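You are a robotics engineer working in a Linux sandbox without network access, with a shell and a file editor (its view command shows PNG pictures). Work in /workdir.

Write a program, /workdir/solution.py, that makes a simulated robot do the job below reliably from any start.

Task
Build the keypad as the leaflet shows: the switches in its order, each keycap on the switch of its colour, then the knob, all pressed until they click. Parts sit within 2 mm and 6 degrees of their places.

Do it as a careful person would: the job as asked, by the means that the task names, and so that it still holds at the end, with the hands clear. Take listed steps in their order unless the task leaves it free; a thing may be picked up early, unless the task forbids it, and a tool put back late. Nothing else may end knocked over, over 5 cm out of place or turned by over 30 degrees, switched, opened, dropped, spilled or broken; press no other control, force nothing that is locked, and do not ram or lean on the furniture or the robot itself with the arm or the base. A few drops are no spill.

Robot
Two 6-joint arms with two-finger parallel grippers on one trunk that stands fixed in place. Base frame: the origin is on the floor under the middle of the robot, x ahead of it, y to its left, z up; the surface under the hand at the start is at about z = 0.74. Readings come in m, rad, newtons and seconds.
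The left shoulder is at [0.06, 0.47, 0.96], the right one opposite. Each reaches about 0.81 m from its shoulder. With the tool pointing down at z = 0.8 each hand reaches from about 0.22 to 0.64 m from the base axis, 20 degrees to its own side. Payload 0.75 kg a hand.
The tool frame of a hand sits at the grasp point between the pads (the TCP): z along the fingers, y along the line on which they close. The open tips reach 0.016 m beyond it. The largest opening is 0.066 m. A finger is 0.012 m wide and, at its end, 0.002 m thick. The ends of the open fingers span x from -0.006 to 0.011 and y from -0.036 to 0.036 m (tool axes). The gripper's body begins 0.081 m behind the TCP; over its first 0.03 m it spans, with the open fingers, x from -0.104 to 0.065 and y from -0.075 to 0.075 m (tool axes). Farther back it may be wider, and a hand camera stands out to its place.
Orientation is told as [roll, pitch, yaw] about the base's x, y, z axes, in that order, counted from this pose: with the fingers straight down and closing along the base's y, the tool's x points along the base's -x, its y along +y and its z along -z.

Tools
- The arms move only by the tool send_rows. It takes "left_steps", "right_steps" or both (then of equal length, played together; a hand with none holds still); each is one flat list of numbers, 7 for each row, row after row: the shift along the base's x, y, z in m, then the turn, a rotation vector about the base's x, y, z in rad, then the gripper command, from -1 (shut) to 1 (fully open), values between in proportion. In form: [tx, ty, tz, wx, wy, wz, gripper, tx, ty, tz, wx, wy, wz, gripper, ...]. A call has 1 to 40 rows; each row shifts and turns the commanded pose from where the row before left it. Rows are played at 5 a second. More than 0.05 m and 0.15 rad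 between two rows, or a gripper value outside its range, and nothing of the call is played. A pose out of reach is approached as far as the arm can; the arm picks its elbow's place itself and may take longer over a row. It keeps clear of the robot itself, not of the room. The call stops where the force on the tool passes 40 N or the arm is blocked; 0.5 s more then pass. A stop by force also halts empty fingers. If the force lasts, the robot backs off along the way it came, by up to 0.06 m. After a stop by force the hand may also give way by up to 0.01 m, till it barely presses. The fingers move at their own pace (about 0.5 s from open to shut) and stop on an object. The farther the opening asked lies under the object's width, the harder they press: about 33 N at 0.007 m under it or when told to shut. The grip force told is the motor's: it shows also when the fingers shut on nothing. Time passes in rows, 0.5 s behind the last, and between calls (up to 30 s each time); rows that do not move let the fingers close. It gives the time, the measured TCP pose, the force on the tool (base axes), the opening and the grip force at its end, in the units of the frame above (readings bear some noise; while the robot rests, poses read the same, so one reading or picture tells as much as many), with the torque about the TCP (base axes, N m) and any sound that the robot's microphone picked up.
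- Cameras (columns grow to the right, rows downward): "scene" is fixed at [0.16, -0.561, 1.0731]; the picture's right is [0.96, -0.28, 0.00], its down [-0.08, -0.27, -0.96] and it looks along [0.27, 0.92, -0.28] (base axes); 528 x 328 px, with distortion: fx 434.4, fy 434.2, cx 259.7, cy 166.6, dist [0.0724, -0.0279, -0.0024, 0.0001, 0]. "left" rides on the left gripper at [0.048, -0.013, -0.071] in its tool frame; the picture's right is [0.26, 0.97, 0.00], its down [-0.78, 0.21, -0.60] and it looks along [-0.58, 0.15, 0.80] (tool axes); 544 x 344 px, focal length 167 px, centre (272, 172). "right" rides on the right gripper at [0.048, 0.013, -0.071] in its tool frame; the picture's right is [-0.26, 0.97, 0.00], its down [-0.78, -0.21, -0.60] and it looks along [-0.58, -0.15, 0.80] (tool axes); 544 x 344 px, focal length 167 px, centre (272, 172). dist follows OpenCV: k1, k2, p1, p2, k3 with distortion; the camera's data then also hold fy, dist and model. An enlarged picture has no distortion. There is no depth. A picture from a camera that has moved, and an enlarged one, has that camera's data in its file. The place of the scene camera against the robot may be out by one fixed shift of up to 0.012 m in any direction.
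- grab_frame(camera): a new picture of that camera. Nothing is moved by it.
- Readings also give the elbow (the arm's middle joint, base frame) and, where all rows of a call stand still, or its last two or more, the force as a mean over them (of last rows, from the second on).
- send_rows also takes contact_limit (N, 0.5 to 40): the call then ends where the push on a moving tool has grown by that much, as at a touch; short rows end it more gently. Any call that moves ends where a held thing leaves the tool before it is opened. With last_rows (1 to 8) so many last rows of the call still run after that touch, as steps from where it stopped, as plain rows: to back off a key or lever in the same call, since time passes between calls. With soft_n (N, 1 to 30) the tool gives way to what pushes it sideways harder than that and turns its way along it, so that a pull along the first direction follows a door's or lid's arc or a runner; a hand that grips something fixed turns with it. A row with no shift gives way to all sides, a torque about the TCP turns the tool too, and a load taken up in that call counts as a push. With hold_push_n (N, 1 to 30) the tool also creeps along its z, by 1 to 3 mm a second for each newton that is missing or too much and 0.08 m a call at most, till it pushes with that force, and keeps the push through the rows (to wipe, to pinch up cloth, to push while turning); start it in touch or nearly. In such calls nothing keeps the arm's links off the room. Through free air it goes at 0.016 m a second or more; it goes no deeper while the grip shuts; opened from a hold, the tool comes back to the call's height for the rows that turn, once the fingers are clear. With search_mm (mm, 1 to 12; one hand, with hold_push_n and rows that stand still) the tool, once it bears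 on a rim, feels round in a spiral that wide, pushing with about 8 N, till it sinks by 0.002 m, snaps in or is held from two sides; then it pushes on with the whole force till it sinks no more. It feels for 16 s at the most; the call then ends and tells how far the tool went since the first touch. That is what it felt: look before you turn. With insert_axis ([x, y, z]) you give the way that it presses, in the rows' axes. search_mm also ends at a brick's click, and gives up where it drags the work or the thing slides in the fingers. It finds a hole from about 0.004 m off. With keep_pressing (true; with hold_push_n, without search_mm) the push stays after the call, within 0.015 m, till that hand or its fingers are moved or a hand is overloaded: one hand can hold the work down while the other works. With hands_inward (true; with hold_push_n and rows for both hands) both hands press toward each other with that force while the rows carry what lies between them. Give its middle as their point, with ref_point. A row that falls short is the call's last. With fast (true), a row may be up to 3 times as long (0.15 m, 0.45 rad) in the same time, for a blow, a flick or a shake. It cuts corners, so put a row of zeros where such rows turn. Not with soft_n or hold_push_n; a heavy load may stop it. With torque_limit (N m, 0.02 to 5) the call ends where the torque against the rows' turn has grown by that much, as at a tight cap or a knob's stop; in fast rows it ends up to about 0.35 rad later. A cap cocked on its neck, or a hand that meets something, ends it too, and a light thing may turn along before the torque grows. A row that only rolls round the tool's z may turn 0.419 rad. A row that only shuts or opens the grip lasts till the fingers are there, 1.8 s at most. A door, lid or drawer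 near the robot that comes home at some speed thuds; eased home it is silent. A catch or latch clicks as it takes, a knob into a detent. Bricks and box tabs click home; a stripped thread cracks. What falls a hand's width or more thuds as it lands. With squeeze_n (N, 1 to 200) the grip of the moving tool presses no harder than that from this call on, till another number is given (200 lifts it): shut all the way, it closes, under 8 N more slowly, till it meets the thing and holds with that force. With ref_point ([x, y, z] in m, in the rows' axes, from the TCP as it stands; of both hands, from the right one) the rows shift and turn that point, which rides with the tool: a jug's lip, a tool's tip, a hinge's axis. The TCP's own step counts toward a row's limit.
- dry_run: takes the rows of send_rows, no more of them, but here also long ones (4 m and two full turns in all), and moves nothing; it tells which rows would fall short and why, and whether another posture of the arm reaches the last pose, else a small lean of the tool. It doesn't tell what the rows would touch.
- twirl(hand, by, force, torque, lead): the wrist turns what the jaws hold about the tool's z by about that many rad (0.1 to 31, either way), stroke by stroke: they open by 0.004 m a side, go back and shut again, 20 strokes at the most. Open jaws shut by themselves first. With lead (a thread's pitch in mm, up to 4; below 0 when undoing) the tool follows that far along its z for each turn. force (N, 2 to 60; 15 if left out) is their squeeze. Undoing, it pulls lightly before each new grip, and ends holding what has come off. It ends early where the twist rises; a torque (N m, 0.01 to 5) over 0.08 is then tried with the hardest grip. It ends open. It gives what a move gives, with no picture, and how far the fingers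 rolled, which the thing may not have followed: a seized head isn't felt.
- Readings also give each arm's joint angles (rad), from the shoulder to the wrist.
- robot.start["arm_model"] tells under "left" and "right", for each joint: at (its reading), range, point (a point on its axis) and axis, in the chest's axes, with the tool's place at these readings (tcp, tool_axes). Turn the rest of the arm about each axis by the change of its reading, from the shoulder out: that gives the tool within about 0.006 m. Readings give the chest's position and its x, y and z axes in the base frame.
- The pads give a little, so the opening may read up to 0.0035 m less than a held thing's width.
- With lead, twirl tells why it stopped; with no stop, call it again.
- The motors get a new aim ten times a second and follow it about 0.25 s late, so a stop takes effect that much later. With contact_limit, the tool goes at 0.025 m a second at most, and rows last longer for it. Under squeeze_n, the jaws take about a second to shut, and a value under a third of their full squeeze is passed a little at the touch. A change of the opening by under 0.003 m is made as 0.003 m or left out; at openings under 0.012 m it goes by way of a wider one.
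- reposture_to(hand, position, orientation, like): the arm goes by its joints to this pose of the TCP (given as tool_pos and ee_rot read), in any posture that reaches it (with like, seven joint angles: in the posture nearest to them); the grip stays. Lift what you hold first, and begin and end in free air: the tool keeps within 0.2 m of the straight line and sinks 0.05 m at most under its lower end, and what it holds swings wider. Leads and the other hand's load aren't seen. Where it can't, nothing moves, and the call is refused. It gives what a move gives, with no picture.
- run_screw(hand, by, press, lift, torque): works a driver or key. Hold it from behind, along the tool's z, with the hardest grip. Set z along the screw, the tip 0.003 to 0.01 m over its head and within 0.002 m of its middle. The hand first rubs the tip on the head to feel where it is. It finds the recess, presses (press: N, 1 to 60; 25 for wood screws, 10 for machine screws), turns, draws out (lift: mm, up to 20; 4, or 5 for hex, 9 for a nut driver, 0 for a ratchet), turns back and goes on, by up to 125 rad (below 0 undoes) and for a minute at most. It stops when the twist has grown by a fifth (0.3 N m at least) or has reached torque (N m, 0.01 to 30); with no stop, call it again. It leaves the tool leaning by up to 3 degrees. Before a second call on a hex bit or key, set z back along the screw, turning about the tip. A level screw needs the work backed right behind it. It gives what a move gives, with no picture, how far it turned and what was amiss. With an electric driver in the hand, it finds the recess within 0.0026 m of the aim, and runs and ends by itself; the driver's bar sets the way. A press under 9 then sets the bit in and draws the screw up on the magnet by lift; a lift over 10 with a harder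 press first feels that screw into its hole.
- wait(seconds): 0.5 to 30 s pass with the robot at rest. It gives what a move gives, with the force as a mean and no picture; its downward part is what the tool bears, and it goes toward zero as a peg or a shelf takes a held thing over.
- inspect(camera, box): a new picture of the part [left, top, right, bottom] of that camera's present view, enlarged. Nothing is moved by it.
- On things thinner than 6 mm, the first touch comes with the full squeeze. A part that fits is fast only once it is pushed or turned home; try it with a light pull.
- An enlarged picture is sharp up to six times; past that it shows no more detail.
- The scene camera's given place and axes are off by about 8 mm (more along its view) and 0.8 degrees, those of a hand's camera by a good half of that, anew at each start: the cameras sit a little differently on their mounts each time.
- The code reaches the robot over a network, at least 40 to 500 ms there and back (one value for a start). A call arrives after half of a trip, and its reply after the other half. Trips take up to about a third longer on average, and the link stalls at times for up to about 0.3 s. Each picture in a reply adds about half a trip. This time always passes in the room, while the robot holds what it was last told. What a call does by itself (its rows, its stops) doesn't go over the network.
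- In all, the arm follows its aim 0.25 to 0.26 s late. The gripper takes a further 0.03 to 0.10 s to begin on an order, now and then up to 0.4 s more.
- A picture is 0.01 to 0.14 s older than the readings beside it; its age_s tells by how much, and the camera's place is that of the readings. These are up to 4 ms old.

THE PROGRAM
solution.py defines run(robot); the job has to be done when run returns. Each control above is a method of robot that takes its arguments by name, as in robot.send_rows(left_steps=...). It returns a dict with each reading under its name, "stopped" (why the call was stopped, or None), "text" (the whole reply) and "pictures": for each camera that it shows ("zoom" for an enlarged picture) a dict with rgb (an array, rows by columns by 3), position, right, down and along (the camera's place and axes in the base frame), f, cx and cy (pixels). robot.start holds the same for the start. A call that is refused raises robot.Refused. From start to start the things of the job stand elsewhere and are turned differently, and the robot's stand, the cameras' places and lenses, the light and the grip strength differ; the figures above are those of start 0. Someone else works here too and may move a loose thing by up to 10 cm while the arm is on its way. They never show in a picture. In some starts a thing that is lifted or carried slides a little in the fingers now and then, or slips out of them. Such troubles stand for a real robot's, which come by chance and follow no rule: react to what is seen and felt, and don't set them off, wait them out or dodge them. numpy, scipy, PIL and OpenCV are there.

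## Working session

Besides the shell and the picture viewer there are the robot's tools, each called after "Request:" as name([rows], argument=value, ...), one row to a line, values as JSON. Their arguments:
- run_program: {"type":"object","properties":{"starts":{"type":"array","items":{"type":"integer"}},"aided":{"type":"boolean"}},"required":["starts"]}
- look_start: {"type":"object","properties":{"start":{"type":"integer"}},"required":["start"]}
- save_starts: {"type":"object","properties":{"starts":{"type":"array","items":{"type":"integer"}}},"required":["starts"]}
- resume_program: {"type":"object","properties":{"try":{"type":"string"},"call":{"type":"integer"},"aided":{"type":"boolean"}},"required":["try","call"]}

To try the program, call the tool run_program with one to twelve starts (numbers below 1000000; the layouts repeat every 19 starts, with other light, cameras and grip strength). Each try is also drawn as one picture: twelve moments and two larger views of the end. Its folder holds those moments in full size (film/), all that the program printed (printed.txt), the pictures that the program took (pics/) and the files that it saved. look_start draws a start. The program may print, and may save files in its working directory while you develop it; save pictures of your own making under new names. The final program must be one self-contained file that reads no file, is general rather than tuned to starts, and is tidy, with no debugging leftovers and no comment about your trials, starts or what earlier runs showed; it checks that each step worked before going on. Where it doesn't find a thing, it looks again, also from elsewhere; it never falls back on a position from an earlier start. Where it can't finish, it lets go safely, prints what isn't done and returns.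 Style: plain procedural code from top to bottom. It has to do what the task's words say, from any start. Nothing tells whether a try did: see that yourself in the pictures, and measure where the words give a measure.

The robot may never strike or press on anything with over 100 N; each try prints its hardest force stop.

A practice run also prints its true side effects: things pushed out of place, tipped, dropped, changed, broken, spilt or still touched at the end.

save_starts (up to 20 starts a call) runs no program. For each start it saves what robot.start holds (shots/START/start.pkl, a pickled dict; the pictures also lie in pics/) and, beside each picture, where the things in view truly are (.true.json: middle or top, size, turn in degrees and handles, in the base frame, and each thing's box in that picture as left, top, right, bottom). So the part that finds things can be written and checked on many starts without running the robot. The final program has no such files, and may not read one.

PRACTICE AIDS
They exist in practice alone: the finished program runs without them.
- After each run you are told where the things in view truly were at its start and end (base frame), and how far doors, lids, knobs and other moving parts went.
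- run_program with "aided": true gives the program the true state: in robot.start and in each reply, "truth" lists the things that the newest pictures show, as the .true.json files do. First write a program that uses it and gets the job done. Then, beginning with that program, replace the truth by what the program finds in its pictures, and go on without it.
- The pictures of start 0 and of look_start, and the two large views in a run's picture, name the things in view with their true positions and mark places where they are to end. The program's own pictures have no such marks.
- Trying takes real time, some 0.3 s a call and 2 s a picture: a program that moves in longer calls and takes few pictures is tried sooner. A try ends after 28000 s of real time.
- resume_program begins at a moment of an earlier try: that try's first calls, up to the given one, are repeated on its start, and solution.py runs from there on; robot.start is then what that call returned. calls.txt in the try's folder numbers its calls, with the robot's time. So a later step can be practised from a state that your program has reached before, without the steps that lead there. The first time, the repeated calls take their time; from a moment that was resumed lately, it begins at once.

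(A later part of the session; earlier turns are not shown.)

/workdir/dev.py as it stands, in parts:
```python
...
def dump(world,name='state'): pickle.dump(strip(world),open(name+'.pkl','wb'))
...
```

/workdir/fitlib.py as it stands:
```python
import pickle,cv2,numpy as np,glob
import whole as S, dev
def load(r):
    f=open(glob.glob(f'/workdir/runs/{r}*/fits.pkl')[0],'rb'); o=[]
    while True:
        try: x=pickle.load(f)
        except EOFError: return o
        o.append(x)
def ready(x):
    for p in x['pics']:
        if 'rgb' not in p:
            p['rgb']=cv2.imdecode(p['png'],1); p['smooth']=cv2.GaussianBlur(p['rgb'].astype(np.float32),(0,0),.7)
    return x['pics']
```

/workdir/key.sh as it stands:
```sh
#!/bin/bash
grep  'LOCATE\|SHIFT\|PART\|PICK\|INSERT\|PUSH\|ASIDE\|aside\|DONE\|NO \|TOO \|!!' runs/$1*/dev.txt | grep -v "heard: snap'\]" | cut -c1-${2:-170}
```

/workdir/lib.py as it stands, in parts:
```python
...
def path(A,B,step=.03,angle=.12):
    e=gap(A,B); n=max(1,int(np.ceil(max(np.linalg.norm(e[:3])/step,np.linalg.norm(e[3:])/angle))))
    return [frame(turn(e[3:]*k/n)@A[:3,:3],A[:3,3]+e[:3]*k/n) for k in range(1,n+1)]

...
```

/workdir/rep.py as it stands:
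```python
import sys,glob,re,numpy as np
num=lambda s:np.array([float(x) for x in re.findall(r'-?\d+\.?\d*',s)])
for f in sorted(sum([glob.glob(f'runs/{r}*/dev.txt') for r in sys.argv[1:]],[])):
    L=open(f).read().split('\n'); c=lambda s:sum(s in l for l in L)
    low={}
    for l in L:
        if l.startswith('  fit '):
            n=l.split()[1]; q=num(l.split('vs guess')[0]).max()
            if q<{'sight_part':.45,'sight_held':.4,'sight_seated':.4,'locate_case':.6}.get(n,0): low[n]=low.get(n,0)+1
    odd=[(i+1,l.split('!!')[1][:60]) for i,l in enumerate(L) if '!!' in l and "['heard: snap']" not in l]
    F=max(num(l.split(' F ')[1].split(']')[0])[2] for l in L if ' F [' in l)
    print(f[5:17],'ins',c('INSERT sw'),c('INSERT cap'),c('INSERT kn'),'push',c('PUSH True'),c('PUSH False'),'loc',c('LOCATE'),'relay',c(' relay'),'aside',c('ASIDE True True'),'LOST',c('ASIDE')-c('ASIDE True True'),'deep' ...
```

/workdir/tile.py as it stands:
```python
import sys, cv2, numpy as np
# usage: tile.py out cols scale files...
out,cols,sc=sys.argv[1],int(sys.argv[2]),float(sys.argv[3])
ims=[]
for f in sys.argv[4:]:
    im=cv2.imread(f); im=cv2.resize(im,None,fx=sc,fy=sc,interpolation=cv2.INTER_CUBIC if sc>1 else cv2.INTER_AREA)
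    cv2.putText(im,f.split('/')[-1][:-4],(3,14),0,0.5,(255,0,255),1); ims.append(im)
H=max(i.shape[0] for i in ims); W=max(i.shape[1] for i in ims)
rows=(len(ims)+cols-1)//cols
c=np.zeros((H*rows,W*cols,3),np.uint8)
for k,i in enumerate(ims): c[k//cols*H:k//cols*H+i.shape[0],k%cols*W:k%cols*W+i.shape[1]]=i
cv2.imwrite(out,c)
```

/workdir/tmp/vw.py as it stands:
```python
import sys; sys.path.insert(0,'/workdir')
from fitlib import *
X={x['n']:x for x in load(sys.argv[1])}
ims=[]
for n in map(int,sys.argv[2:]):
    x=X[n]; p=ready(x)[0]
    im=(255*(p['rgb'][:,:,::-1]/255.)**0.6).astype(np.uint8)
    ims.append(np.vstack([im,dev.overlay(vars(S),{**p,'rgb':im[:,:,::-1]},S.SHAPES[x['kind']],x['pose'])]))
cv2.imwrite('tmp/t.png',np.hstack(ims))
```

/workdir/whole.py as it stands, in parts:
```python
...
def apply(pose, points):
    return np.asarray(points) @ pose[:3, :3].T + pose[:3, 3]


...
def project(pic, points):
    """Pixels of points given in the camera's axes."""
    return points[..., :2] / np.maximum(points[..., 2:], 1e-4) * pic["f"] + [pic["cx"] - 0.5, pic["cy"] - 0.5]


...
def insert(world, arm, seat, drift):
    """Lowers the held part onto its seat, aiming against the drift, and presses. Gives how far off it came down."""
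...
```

```bash
cd /workdir && python3 rep.py 042 | cut -c1-260; for s in 289 298; do echo == $s; ./key.sh 042_start$s 150 | tail -8; n=$(grep -n LOCATE runs/042_start$s/dev.txt | tail -1 | cut -d: -f1); sed -n "$n,\$p" runs/042_start$s/dev.txt | grep -v "send<\|travel\|find_case\|^     \[" | cut -c1-170 | head -30; done
```

```text
042_start285 ins 7 5 1 push 3 0 loc 13 relay 1 aside 1 LOST 0 deep 0 no 0 case 1 shift 0 Fmax 26.5 {} (881, " ['stopped in row 2 (left hand): the force on the tool passe")
042_start286 ins 5 5 1 push 4 0 loc 15 relay 2 aside 2 LOST 1 deep 0 no 0 case 1 shift 0 Fmax 21.6 {'sight_part': 1} (876, " ['stopped in row 9 (left hand): the held thing left the too")
042_start287 ins 5 5 1 push 1 0 loc 17 relay 5 aside 5 LOST 0 deep 0 no 0 case 1 shift 0 Fmax 23.2 {'sight_part': 1}
042_start289 ins 5 5 0 push 2 0 loc 11 relay 0 aside 0 LOST 0 deep 0 no 0 case 2 shift 1 Fmax 18.3 {}
042_start290 ins 5 5 2 push 2 0 loc 17 relay 5 aside 4 LOST 0 deep 0 no 0 case 2 shift 1 Fmax 24.7 {'sight_part': 2} (644, " ['heard: pop']")
042_start292 ins 7 5 1 push 3 0 loc 13 relay 2 aside 2 LOST 0 deep 0 no 0 case 1 shift 0 Fmax 25.4 {}
042_start294 ins 7 5 2 push 4 0 loc 14 relay 2 aside 2 LOST 0 deep 0 no 0 case 1 shift 0 Fmax 31.5 {'sight_part': 1}
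042_start296 ins 7 5 1 push 3 0 loc 16 relay 4 aside 2 LOST 0 deep 0 no 0 case 1 shift 0 Fmax 26.3 {'sight_part': 1}
042_start297 ins 6 6 1 push 1 0 loc 14 relay 2 aside 2 LOST 0 deep 0 no 0 case 1 shift 0 Fmax 26.7 {'sight_part': 1} (511, " ['heard: pop']")
042_start298 ins 6 3 0 push 4 0 loc 11 relay 2 aside 1 LOST 0 deep 0 no 0 case 1 shift 0 Fmax 19.8 {} (865, " ['stopped in row 4 (right hand): the force on the tool pass")
042_start300 ins 6 5 2 push 5 0 loc 12 relay 1 aside 1 LOST 0 deep 0 no 0 case 1 shift 0 Fmax 25.9 {}
042_start302 ins 5 5 1 push 2 0 loc 14 relay 3 aside 3 LOST 0 deep 0 no 0 case 1 shift 0 Fmax 26.3 {}
== 289
  INSERT cap True [ 0.4   0.64 -0.61 -0.55  1.02  0.21]
DONE 9
LOCATE yellow cap
  PART yellow cap [352.14 107.58] 42 tilt 0
PICK left direct lean 0.0 twist -90 cost 0.0 radius 0.465 tipped 0
  INSERT cap True [-0.57 -0.24 -0.24 -0.51  0.9   0.2 ]
DONE 10
LOCATE black knob
LOCATE black knob
  scan [160] left white(205,-118) | all 3
  scan [161] left yellow(861,46) | all 4
  scan [162] left yellow(846,50) | all 4
  scan [163] left  | all 4
  scan [164] right  | all 3
  scan [165] right black(323,43) | all 4
  scan [166] right  | all 4
  scan [167] right  | all 4
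  scan [168] left  | all 3
  scan [169] left yellow(843,19) | all 4
  scan [170] left yellow(850,8) | all 4
  scan [171] left yellow(829,10) | all 4
  scan [172] left  | all 4
  scan [173] right  | all 3
  scan [174] right black(325,42) | all 4
  scan [175] right  | all 4
  scan [176] right  | all 4
  scan [177] left  | all 3
== 298
PICK right direct lean 0.13 twist -90 cost 0.16 radius 0.449 tipped 0
  INSERT cap True [-0.51 -0.43 -0.38 -0.1   1.62 -0.37]
DONE 8
LOCATE blue cap
  PART blue cap [ 252.81 -163.06] 88 tilt 180
PICK right relay lean 0.52 twist 0 cost 7.21 radius 0.363 tipped 3.14
      creep<<genexpr> r t648.2 at [ 252.9 -169.2  761.7] lag [ 0.56 -5.73 17.88 -0.98  0.12 -0.61] F [-0.8 -0.8  2.3] w 30.5 !! ['stopped in row 4 (ri
LOCATE blue cap
LOCATE blue cap
  scan [164] right blue(255,-159) black(303,-56) | all 6
  fit identify [0.45 0.22 0.13 0.18 0.43 0.59 0.22 0.2  0.18 0.21] vs guess [-1.99 -2.96 21.28 -0.88  0.41 -2.17] tilt [-1.7  2.8  0. ] 23.9
  fit identify [0.38 0.49 0.49 0.49 0.49] vs guess [-1.49 -2.21  6.92  0.63 -0.95 -1.55] tilt [-1.7  2.8  0. ] 23.9
  scan [167] left  | all 5
  scan [168] left black(289,-95) | all 4
  scan [169] left yellow(533,-189) | all 4
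  scan [170] left yellow(533,-190) black(894,-138) | all 5
  scan [171] right blue(250,-162) yellow(552,-175) | all 6
  scan [172] right blue(250,-166) yellow(558,-177) black(296,-69) | all 6
  scan [173] right yellow(560,-183) yellow(738,-465) | all 7
  scan [174] right yellow(560,-190) | all 6
  scan [175] right blue(255,-157) black(303,-55) | all 6
  fit identify [0.45 0.43 0.13 0.14 0.44 0.72 0.16 0.16 0.18 0.22] vs guess [-2.37 -4.2  21.3  -1.    0.58 -1.86] tilt [-1.7  2.8  0. ] 23.9
  fit identify [0.44 0.52 0.52 0.52 0.52] vs guess [-2.5  -4.13 13.28 -0.44 -0.88 -1.33] tilt [-1.7  2.8  0. ] 23.9
  scan [178] left yellow(543,-204) black(294,-109) | all 6
  scan [179] left black(292,-109) | all 6
  scan [180] left yellow(541,-204) | all 6
  scan [181] left yellow(542,-203) | all 6
  scan [182] right blue(247,-164) yellow(551,-176) black(293,-67) | all 6
  scan [183] right yellow(555,-181) black(293,-72) | all 6
  scan [184] right yellow(557,-186) yellow(893,-364) | all 7
  scan [185] right yellow(555,-193) | all 7
  scan [186] right blue(256,-158) black(303,-55) | all 7
  fit identify [0.38 0.37 0.17 0.12 0.42 0.64 0.25 0.22 0.21 0.21] vs guess [-3.42 -3.02 21.21 -0.99  0.65 -1.71] tilt [-1.7  2.8  0. ] 23.9
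  fit identify [0.39 0.39 0.39 0.41 0.42] vs guess [-0.84  5.23  3.99 -2.34  1.09 -1.49] tilt [-1.7  2.8  0. ] 23.9
```

```bash
cd /workdir && n=$(grep -n "LOCATE blue cap" runs/042_start298/dev.txt | head -1 | cut -d: -f1); sed -n "$n,+32p" runs/042_start298/dev.txt | cut -c1-200; echo; sed -n 868,886p runs/042_start285/dev.txt | cut -c1-260
```

```text
LOCATE blue cap
  travel right 0.065 [4, 8, 1]
      sweep<travel r t614.3 at [ 259.4 -153.2  896.2] lag [ 1.76  0.25 -2.69 -0.31  0.4  -0.79] F [ 2.87  4.4  -0.35] w 65.8
  scan [155] right blue(256,-160) black(299,-66) | all 6
  fit identify [0.36 0.16 0.13 0.14 0.19 0.56 0.22 0.24 0.21 0.25] vs guess [-0.06  0.01  2.36 -0.07 -0.21 -1.42] tilt [-0.7  1.9  0. ] 2.5
     [156]
  fit identify [0.44 0.69 0.69 0.69 0.69] vs guess [-0.31 -0.23 -2.39  1.04 -0.89 -1.62] tilt [-0.7  1.9  0. ] 2.5
     [157]
  PART blue cap [ 252.81 -163.06] 88 tilt 180
PICK right relay lean 0.52 twist 0 cost 7.21 radius 0.363 tipped 3.14
  travel right 0.065 [0, 5, 1]
      sweep<travel r t619.1 at [ 255.1 -185.7  808.5] lag [-2.8  -0.66  0.82 -0.68 -0.85  0.39] F [-3.53 -3.46  1.15] w 29.7
      sweep<run_in r t620.7 at [ 257.3 -178.6  795.4] lag [ 0.74 -1.94  2.17 -1.17 -0.69 -0.67] F [-3.1 -3.2  1.9] w 29.7
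  fit sight_part [0.67 0.55 0.5  0.67] vs guess [ 0.33 -2.16 -6.91 -0.02 -0.01 -0.23] tilt [-1.7  2.8  0. ] 4.6
     [158]
      sweep<run_in r t622.9 at [ 252.3 -171.5  763.9] lag [-0.28 -1.88  1.63 -1.3  -0.49 -0.66] F [-2.4 -2.8  2.1] w 29.7
  fit sight_part [0.61 0.61 0.61 0.61] vs guess [ 0.7   2.    3.99 -0.02 -0.   -0.15] tilt [-1.7  2.8  0. ] 11.6
     [159]
      creep<<genexpr> r t624.6 at [ 254.8 -168.   756.3] lag [ 0.72 -2.55  1.43 -1.3  -0.6  -0.66] F [-3.2 -3.4  2. ] w 29.7
      creep<<genexpr> r t625.9 at [ 252.9 -165.2  753. ] lag [ 0.37 -2.72  2.8  -1.25 -0.6  -0.51] F [-2.3 -3.5  2.8] w 29.7
      creep<<genexpr> r t627.1 at [ 252.5 -164.8  750.3] lag [ 0.06 -4.23  6.51 -1.35 -0.37 -0.57] F [-4.  -8.9 12. ] w 29.7
  before grip [-0.26 -1.52  3.71] [-4.  -8.9 12. ]
  travel right 0.065 [8, 1, 1]
      sweep<travel r t630.0 at [ 258.1 -180.7  802.8] lag [-1.55  2.85 -3.59 -1.03 -0.1  -0.28] F [ 3.43  3.35 -2.37] w 29.7
      sweep<run_in r t631.7 at [ 256.7 -181.1  796.1] lag [ 0.29 -1.72  1.9  -0.87 -0.46 -0.94] F [-3.3 -3.6  1.7] w 29.7
  fit sight_part [0.76 0.76 0.68 0.71] vs guess [-0.64 -1.79  0.68 -0.01  0.    0.03] tilt [-1.7  2.8  0. ] 12.6
     [160]
      sweep<run_in r t633.7 at [ 253.7 -171.5  764.8] lag [ 0.6  -1.75  2.31 -0.83 -0.16 -0.6 ] F [-2.9 -2.4  2. ] w 29.7
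  fit sight_part [0.61 0.6  0.61 0.6 ] vs guess [ 0.61  0.18 -0.66 -0.01  0.02  0.13] tilt [-1.7  2.8  0. ] 11.9
     [161]
      creep<<genexpr> r t635.5 at [ 253.9 -168.9  756.8] lag [ 0.72 -2.08  2.78 -0.73 -0.28 -0.59] F [-2.4 -3.1  3.1] w 29.7
      creep<<genexpr> r t636.7 at [ 252.8 -167.6  751.3] lag [ 0.36 -3.07  2.44 -0.83 -0.33 -0.48] F [-3.5 -3.2  1.8] w 29.7
      creep<<genexpr> r t637.9 at [ 254.  -166.1  750.4] lag [ 1.54 -4.29  6.24 -0.83 -0.11 -0.42] F [-3.3 -7.6 10.3] w 30.5

      sweep<travel l t668.6 at [266.4 256.1 798.2] lag [ 3.57  0.95  1.93 -0.14 -0.94  0.21] F [1.9 0.7 0.7] w 29.8
      sweep<run_in l t670.4 at [269.2 256.1 789.7] lag [-1.46  3.16  0.7   0.52 -0.48 -0.39] F [-3.1  1.8  2.1] w 29.8
  fit sight_part [0.61 0.61 0.61 0.61] vs guess [-1.5  -1.94  3.6  -0.73 -0.33 -0.72] tilt [ 0.4 -0.1  0. ] 3.1
     [164]
      sweep<run_in l t672.6 at [276.3 253.5 760.7] lag [-3.05  1.89  2.59  0.4  -0.49 -0.24] F [-2.7  2.2  1.7] w 29.8
  fit sight_part [0.63 0.63 0.64 0.65] vs guess [-0.42  1.18  0.91  0.67  0.35  0.78] tilt [ 1.1  0.2 -0. ] -0.4
     [165]
      creep<<genexpr> l t674.7 at [283.1 257.1 749.3] lag [-2.42  2.95  1.04  0.51 -0.37 -0.3 ] F [-3.1  1.3  3.1] w 29.8
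      creep<<genexpr> l t675.8 at [285.3 256.7 746.5] lag [-1.5   3.56  1.58  0.51 -0.37 -0.3 ] F [-2.3  2.8  2.2] w 29.8
      creep<<genexpr> l t677.1 at [285.8 256.2 743.8] lag [-1.85  3.63  4.42  0.51 -0.37 -0.3 ] F [-5.9  4.7 12.9] w 29.2
  before grip [-0.35  0.07  2.84] [-5.9  4.7 12.9]
LOCATE yellow cap
  travel left 0.065 [8, 6, 1]
      sweep<travel l t678.2 at [285.7 268.6 744.7] lag [   1.82   17.95 -146.09    1.72    1.28   43.33] F [0.7 0.  0.3] w 54.8 !! ['stopped in row 2 (left hand): the force on the tool passed its limit at 46 N (the readings are from after the stop); the comman
  travel left 0.065 [8, 9, 1]
      sweep<travel l t682.7 at [ 232.8  242.2 1041. ] lag [ 4.87 -2.13 -7.4   1.01  0.56  0.76] F [ 0.5   0.65 -2.94] w 65.8
  scan [166] left yellow(284,249) black(480,162) | all 3
  find_case 0.35 [402. 160.] 84
  travel left 0.065 [0, 3, 1]
```

```bash
cd /workdir && sed -n 622,660p runs/042_start290/dev.txt | grep -v "^     \[" | cut -c1-200; echo; sed -n 490,535p runs/042_start297/dev.txt | grep -v "^     \["| cut -c1-200
```

```text
  fit sight_keypad [0.63 0.71] vs guess [ 0.67  0.3  -0.93  0.23 -0.11 -0.12] tilt [ 0.6 -1.4  0. ] -1.3
      sweep<run_in l t528.8 at [403.7  27.  779.8] lag [-6.54  2.82 -0.39  0.7  -0.16  0.36] F [-5.1  6.6  2.1] w 14.4
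      creep<<genexpr> l t530.0 at [405.3  26.2 773. ] lag [-6.6   1.97 -1.17  0.75 -0.09  0.47] F [-6.9  7.9  1. ] w 14.4
      creep<<genexpr> l t531.1 at [407.5  26.6 769. ] lag [-6.27  1.72 -0.95  0.66 -0.23  0.48] F [-5.9  6.8  1.6] w 14.4
  fit sight_keypad [0.82] vs guess [ 0.28  1.08 -0.05 -0.08 -0.11  0.08] tilt [ 1.1 -0.9  0. ] -0.9
  fit sight_held [0.88 0.88 0.88 0.59] vs guess [-0.06 -0.04  0.21  0.1  -0.29  0.06] tilt [ 1.2 -0.8  0. ] -0.8
  held [ 0.21  0.1   0.47  0.37 -0.39 -0.07] width 0.0144
  aim miss [-0.14  1.13  0.   -0.09  0.43 -0.23]
      creep<<genexpr> l t532.7 at [409.2  28.  763.4] lag [-6.24  2.24 -1.14  0.77 -0.21  0.47] F [-6.1  6.6  1.7] w 14.4
  at rim [-0.55  0.75  4.92  0.11 -0.4   0.32] [-6.1  6.6  1.7]
      creep<lower l t533.6 at [409.8  27.3 762.3] lag [-6.08  1.55  0.26  0.66 -0.23  0.48] F [-6.   7.3  2.3] w 14.4
      creep<lower l t534.6 at [409.9  27.2 759.9] lag [-6.32  1.48  0.36  0.61 -0.29  0.48] F [-5.   5.2  2.4] w 14.4
      creep<lower l t535.5 at [410.2  26.9 759.8] lag [-6.39  1.23  2.76  0.6  -0.24  0.25] F [-8.9 11.1  5.9] w 14.4
  lowered [ 0.15 -0.53  1.32 -0.06 -0.4   0.09] [-8.9 11.1  5.9]
      press<insert l t536.5 at [410.2  26.8 759.6] lag [-4.69 -1.81  8.82 -0.01 -0.53  0.19] F [-4.2  4.4  8.6] w 14.4
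      press<insert l t537.5 at [410.4  26.9 759.1] lag [-2.87 -4.79 14.57 -0.73 -0.9   0.08] F [-3.3  2.8 13.6] w 14.4
      press<insert l t538.4 at [410.4  26.9 759.1] lag [-2.06 -6.28 17.69 -1.08 -1.08  0.11] F [-4.1  3.6 15.6] w 14.4 !! ['heard: snap']
  pressed True [-4.1  3.6 15.6] cmd 10.0
      press<insert l t539.4 at [410.4  26.9 759.6] lag [-6.11  1.18  2.56  0.7  -0.16 -0.04] F [-7.1  7.6  8. ] w 14.4 !! ['heard: pop']
  INSERT switch True [ 0.41 -0.63  1.12  0.06 -0.33 -0.2 ]
      set_opening<let_go l t540.5 at [410.8  25.7 759.4] lag [-5.79  0.02  2.36  0.49 -0.26  0.02] F [-6.43  6.49  4.5 ] w 26.6
      sweep<rise l t542.5 at [411.4  26.9 783.3] lag [ -7.68   4.1  -17.17   1.34   0.53  -0.12] F [ 3.1 -4.3 -4.1] w 26.4
  fit sight_keypad [0.8] vs guess [ 0.21  0.05  0.14 -0.62 -0.   -0.17] tilt [ 1.2 -0.8  0. ] -0.8
  fit sight_seated [0.87 0.88] vs guess [-0.26 -0.05 -0.59  0.44 -0.12 -1.86] tilt [ 1.8 -0.8  0. ] -1.0
  seated switch [-0.26 -0.    1.41  0.41 -0.19 -1.86]
DONE 5
LOCATE green cap
  travel left 0.065 [5, 19, 1]
      sweep<travel l t548.7 at [ 262.8  314.7 1063.1] lag [ 0.55 -4.29  5.41 -0.27 -0.36  0.32] F [ 2.69 -2.77  2.5 ] w 26.4
  travel right 0.065 [0, 17, 1]
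      sweep<travel r t553.1 at [511.3 -96.9 870.7] lag [-0.44 -2.38 -2.98  0.49  1.41 -0.62] F [-8.82 -6.49 -0.99] w 66.0
  scan [130] right green(538,-72) yellow(619,21) | all 6
  fit identify [0.19 0.21 0.23 0.21 0.26 0.4  0.3  0.28 0.23 0.86] vs guess [1.14 0.64 1.29 1.03 0.39 2.45] tilt [-3.1 -3.8  0. ] -1.9

  held [-0.7   0.18  0.21 -0.06  0.2  -0.05] width 0.0144
  aim miss [-0.16  1.31  0.   -0.02  0.38 -0.09]
      sweep<run_in l t388.7 at [319.2 -13.1 778.9] lag [-6.26  4.84 -2.84  0.52  0.12 -0.08] F [-5.2  7.2  0.9] w 14.4
      creep<<genexpr> l t389.9 at [320.1 -14.2 773.9] lag [-6.69  4.13 -2.76  0.52  0.12 -0.08] F [-4.5  7.3  1.9] w 14.4
      creep<<genexpr> l t391.2 at [323.  -14.7 768.7] lag [-5.91  3.48 -2.87  0.41  0.11 -0.02] F [-4.7  7.4  1.6] w 14.4
  fit sight_keypad [0.82] vs guess [-0.1  -0.13  0.03 -0.06 -0.03  0.12] tilt [ 0.7  2.  -0. ] 0.5
  fit sight_held [0.92 0.92 0.92 0.92] vs guess [-2.3  -0.51  4.35 -0.03 -0.02 -0.04] tilt [ 0.8  2.1 -0. ] 0.5
  held [-0.67  0.17  0.17 -0.09  0.18 -0.09] width 0.0144
  aim miss [-0.93  0.43  0.    0.    0.    0.02]
      creep<<genexpr> l t393.1 at [323.5 -14.9 764.7] lag [-6.14  3.35 -1.94  0.41  0.06 -0.14] F [-4.3  7.2  2. ] w 14.4
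  at rim [-0.48  0.87  5.81 -0.08 -0.01 -0.07] [-4.3  7.2  2. ]
      creep<lower l t394.2 at [324.  -15.9 763. ] lag [-5.96  2.37 -1.04  0.12 -0.01 -0.21] F [-1.6  2.4  1.5] w 14.4
      creep<lower l t395.2 at [324.5 -15.7 760.5] lag [-5.8   2.69 -1.04  0.18 -0.01 -0.2 ] F [-2.2  3.5  2. ] w 14.4
      creep<lower l t396.2 at [324.5 -15.7 760. ] lag [-6.16  2.79  0.86  0.18  0.05 -0.2 ] F [-5.2  8.2  6.4] w 14.4
  lowered [ 0.51 -0.    1.11 -0.31 -0.01 -0.12] [-5.2  8.2  6.4]
      press<insert l t397.2 at [324.5 -15.7 759.9] lag [-4.34 -0.18  6.77 -0.5  -0.37 -0.23] F [-4.8  6.4  9.8] w 14.4
      press<insert l t398.2 at [324.4 -15.8 759.1] lag [-2.63 -3.27 11.98 -1.24 -0.74 -0.31] F [-0.3 -0.8 15.9] w 14.4 !! ['heard: snap']
  pressed True [-0.3 -0.8 15.9] cmd 8.0
      press<insert l t399.3 at [324.6 -16.  759.9] lag [-6.09  2.55  0.77  0.4   0.17 -0.2 ] F [-5.7  9.9  5.9] w 14.4 !! ['heard: pop']
  INSERT switch True [ 0.57 -0.24  1.02 -0.08  0.1  -0.12]
      set_opening<let_go l t400.3 at [324.8 -17.1 759.6] lag [-5.89  1.37  0.47  0.12  0.16 -0.21] F [-4.54  5.59  4.77] w 26.6
      sweep<rise l t402.3 at [325.  -15.1 782.4] lag [ -7.53   6.77 -19.54   1.89   0.88  -0.12] F [ 1.5 -2.3 -3. ] w 26.4
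  fit sight_keypad [0.73] vs guess [ 0.55  0.11  0.16  0.03 -0.11 -0.04] tilt [ 0.8  2.1 -0. ] 0.5
  fit sight_seated [0.96 0.96] vs guess [-0.41 -0.1  -0.81 -0.27  0.09  0.93] tilt [ 0.7  2.2 -0. ] 0.3
  seated switch [-0.42 -0.09  1.19 -0.27  0.09  0.93]
DONE 5
LOCATE green cap
  travel left 0.065 [5, 16, 1]
      sweep<travel l t408.3 at [372.9 410.7 902.3] lag [-3.85 -2.54  0.72 -0.94  0.58  0.15] F [ 4.69 -1.   -0.46] w 66.0
  scan [097] left green(368,430) yellow(533,317) | all 6
  fit identify [0.18 0.4  0.2  0.18 0.16 0.66 0.76 0.24 0.22 0.2 ] vs guess [ 0.61  0.19  0.68  1.65  0.47 -1.39] tilt [ 0.7  2.2 -0. ] 0.3
  PART green cap [369.53 425.78] 17 tilt 0
PICK left direct lean 0.13 twist -90 cost 0.3 radius 0.313 tipped 0
  travel left 0.065 [0, 7, 1]
      sweep<travel l t412.8 at [352.4 412.9 805.7] lag [-1.91 -1.03  6.78 -1.03  0.7   0.64] F [ 0.9 -0.1  2.1] w 30.0
      sweep<run_in l t414.4 at [354.7 416.6 790.1] lag [-6.22 -2.33  6.1  -0.95  1.53 -0.16] F [-1.7 -0.1  2.4] w 30.0
  fit sight_part [0.76 0.74 0.75 0.72] vs guess [-1.45 -4.04 -0.99 -0.01  0.43 -0.26] tilt [-0.9  1.7  0. ] 0.2
      sweep<run_in l t416.5 at [362.4 419.1 757.3] lag [-8.64 -1.18  3.21 -0.72  1.68 -0.27] F [-3.8  0.6  1.7] w 30.0
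  fit sight_part [0.68 0.67 0.68 0.67] vs guess [-0.05  0.8   0.01 -0.55  0.51 -0.14] tilt [-0.9  1.3  0. ] 1.1
```

```bash
cd /workdir && sed -n 836,900p runs/042_start285/dev.txt | grep  "PICK\|before grip\|fit \|PART" | cut -c1-200; python3 - <<'E'
import glob,re,numpy as np
num=lambda s:np.array([float(x) for x in re.findall(r'-?\d+\.?\d*',s)])
D={}
for f in sorted(glob.glob('runs/028*/dev.txt')+glob.glob('runs/042*/dev.txt')+glob.glob('runs/039*/dev.txt')):
    state=False
    for l in open(f):
        if l.startswith('PICK'): state=False
        if 'heard: snap' in l: state=True
        if 'heard: pop' in l: state=False
        if l.startswith('  seated'):
            D.setdefault((l.split()[1],state),[]).append(num(l)[2])
for k,v in sorted(D.items()): print(k,len(v),np.percentile(v,[0,2,10,50,90,98,100]).round(2))
E
grep -ho "heard: [a-z ,]*" runs/0[234]*/dev.txt | sort | uniq -c
```

```text
  fit identify [0.36 0.24 0.26 0.25 0.23 0.88 0.3  0.27 0.31 0.33] vs guess [ 0.34 -0.4   0.75  0.69  0.02 -1.56] tilt [ 1.1  0.1 -0. ] -0.8
  PART yellow cap [283.74 254.07] 88 tilt 0
PICK left direct lean 0.0 twist 0 cost 0.05 radius 0.311 tipped 0
  fit sight_part [0.62 0.62 0.62 0.61] vs guess [ 0.35  0.1  -0.97 -0.66 -0.24  0.41] tilt [ 0.4  0.1 -0. ] -1.6
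  fit sight_part [0.64 0.64 0.63 0.66] vs guess [-0.2   1.47  0.8   0.73  0.47  0.66] tilt [ 1.   0.3 -0. ] -0.5
  before grip [-1.39  0.71  2.76] [-9.6  7.7 21.6]
  fit sight_part [0.61 0.61 0.61 0.61] vs guess [-0.31 -1.61  1.05 -0.59 -0.37 -1.01] tilt [ 0.3 -0.1  0. ] 3.2
  fit sight_part [0.62 0.62 0.62 0.66] vs guess [-0.63  0.88  1.29  0.54  0.32  0.75] tilt [ 0.9  0.2 -0. ] -0.1
  before grip [-1.25 -0.79  2.8 ] [-9.4  6.7 18.3]
  fit sight_part [0.61 0.61 0.61 0.61] vs guess [-1.5  -1.94  3.6  -0.73 -0.33 -0.72] tilt [ 0.4 -0.1  0. ] 3.1
  fit sight_part [0.63 0.63 0.64 0.65] vs guess [-0.42  1.18  0.91  0.67  0.35  0.78] tilt [ 1.1  0.2 -0. ] -0.4
  before grip [-0.35  0.07  2.84] [-5.9  4.7 12.9]
('cap', False) 3 [1.13 1.14 1.18 1.39 1.76 1.83 1.85]
('cap', True) 132 [-1.58 -0.73 -0.19  0.36  1.3   1.7   1.95]
('knob', False) 8 [0.71 0.72 0.74 1.17 1.78 2.15 2.24]
('knob', True) 24 [-0.76 -0.69 -0.48 -0.16  0.47  0.75  0.92]
('switch', False) 67 [0.5  0.66 0.89 1.21 1.62 1.74 1.81]
('switch', True) 135 [-1.04 -0.62 -0.43 -0.07  0.33  0.63  0.93]
      2 heard: pop
    565 heard: snap
      1 heard: thud
```

```bash
cd /workdir && python3 tmp/vw.py 042_start298 156 158 && cp tmp/t.png tmp/t1.png && python3 tile.py tmp/t2.png 4 1 runs/042_start298/{156_identify,157_identify,158_sight_part,159_sight_part}.jpg && python3 tile.py tmp/t3.png 4 1 runs/042_start289/{160,165,174,168}_scan.jpg && python3 -c "
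import cv2,numpy as np
a=cv2.imread('tmp/t2.png'); b=cv2.imread('tmp/t3.png')
cv2.imwrite('tmp/t.png',np.vstack([a,b]))"
```

```text
(no output)
```

View /workdir/tmp/t.png

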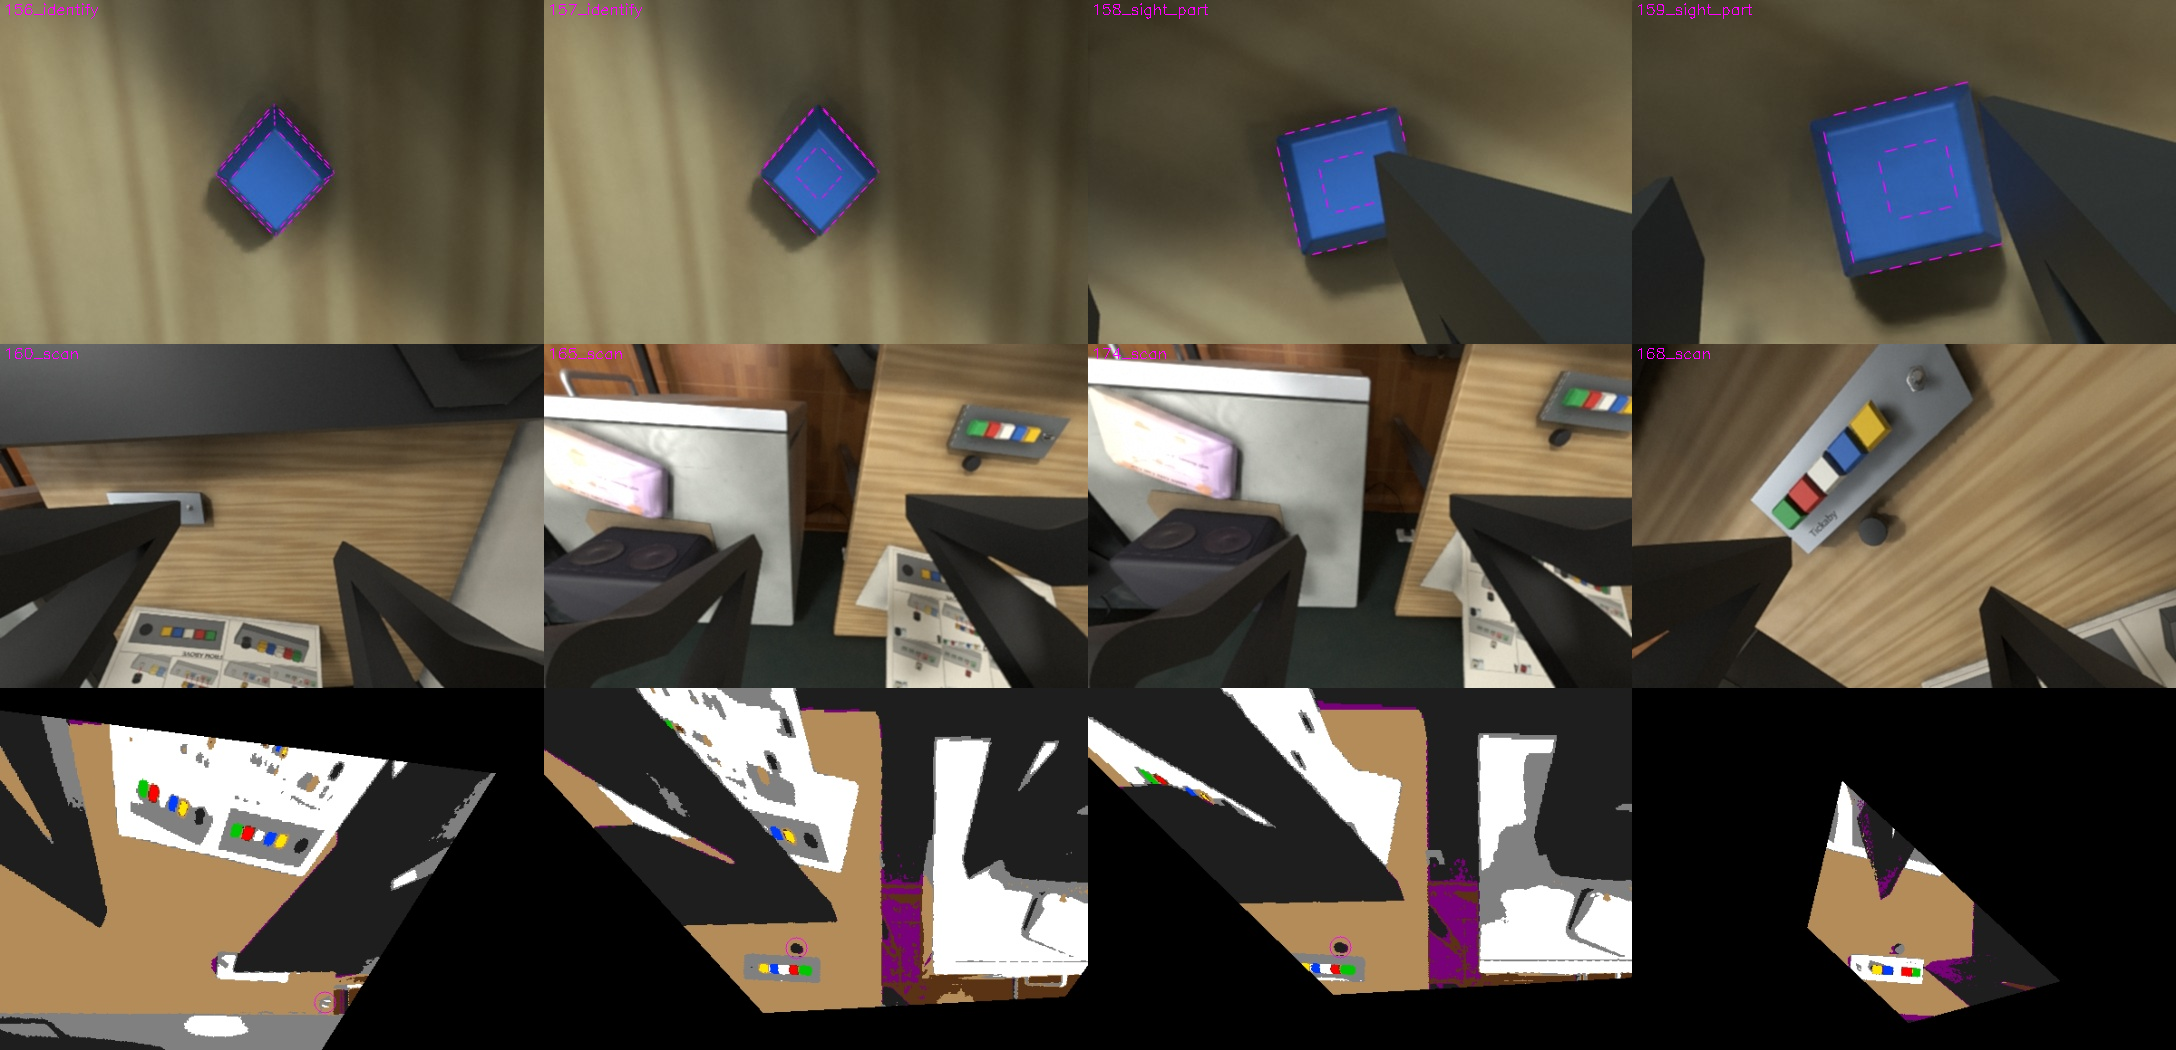

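```bash
cd /workdir && cat > tmp/t_ud.py <<'E'
import sys,glob,pickle; sys.path.insert(0,'/workdir')
from fitlib import *
import whole as W, numpy as np
out=[]
for run in sorted(glob.glob('runs/03[5-9]_*')+glob.glob('runs/042*')+glob.glob('runs/028*')):
    R=[r for r in load(run.split('/')[1]) if r['name']=='identify']
    for i,r in enumerate(R):
        if r.get('tilt',0)==0 and r['kind']=='cap' and r['quality']>.4 or abs(r.get('tilt',0)-np.pi)<.01 and r['kind']=='cap' and r['quality']>.55:
            if r.get('tilt',0)==0 and (r['quality']>.75 or (i+1<len(R) and R[i+1].get('tilt',0) and R[i+1]['n']==r['n']+1 and R[i+1]['quality']>max(.6,r['quality']+.05))): continue
            out.append((run,r))
print(len(out)); pickle.dump(out,open('tmp/ud.pkl','wb'))
ims=[]
for run,r in out:
    pic=ready(r)[0]; u,v=W.project(pic,W.apply(r['pose'],[0,0,.005])).astype(int)
    im=cv2.copyMakeBorder(pic['rgb'][:,:,::-1],80,80,80,80,0)[v:v+160,u:u+160].copy()
    cv2.putText(im,f"{len(ims)} {np.degrees(r.get('tilt',0)):.0f} {r['quality']:.2f}",(2,12),0,.45,(255,0,255),1); ims.append(im)
while len(ims)%12: ims.append(ims[0]*0)
cv2.imwrite('tmp/t.png',np.vstack([np.hstack(ims[i:i+12]) for i in range(0,len(ims),12)]))
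E
python3 tmp/t_ud.py; python3 - <<'E'
import glob,re,numpy as np
for f in sorted(glob.glob('/workdir/runs/028*/dev.txt')+glob.glob('/workdir/runs/042*/dev.txt')):
    v=[float(l.split()[-1]) for l in open(f) if l.startswith('  fit ')]
    print(f[14:26],np.percentile(v,[0,5,50,95,100]).round(0),end=' | ')
E
```

```text
184
028_start247 [-2. -2. -1.  0.  0.] | 028_start249 [-2. -1. -0.  1.  2.] | 028_start251 [-2. -2. -0.  1.  2.] | 028_start255 [-1.  0.  2.  4.  4.] | 028_start256 [-2. -1.  0.  2.  4.] | 028_start257 [-8. -5. -1.  1.  3.] | 028_start260 [-2. -1.  1.  2.  4.] | 028_start261 [-1.  0.  1.  2.  3.] | 028_start263 [-4. -2. -1.  1.  1.] | 028_start264 [-7. -5. -3. -1.  1.] | 028_start265 [-2. -1.  0.  1.  2.] | 028_start266 [-2. -2. -1.  0.  1.] | 042_start285 [-3. -2. -1.  0.  3.] | 042_start286 [-4. -1.  0.  1.  3.] | 042_start287 [-3. -2. -1.  1.  3.] | 042_start289 [-2. -1.  0.  1.  2.] | 042_start290 [-8. -2. -1.  0.  2.] | 042_start292 [-4. -3. -2. -0.  1.] | 042_start294 [-2. -1.  0.  1.  5.] | 042_start296 [-2. -0.  1.  2.  5.] | 042_start297 [-2. -1.  0.  1.  2.] | 042_start298 [-2. -1.  1. 13. 24.] | 042_start300 [-0.  1.  2.  3.  4.] | 042_start302 [-6. -5. -3. -1.  0.] | 
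```

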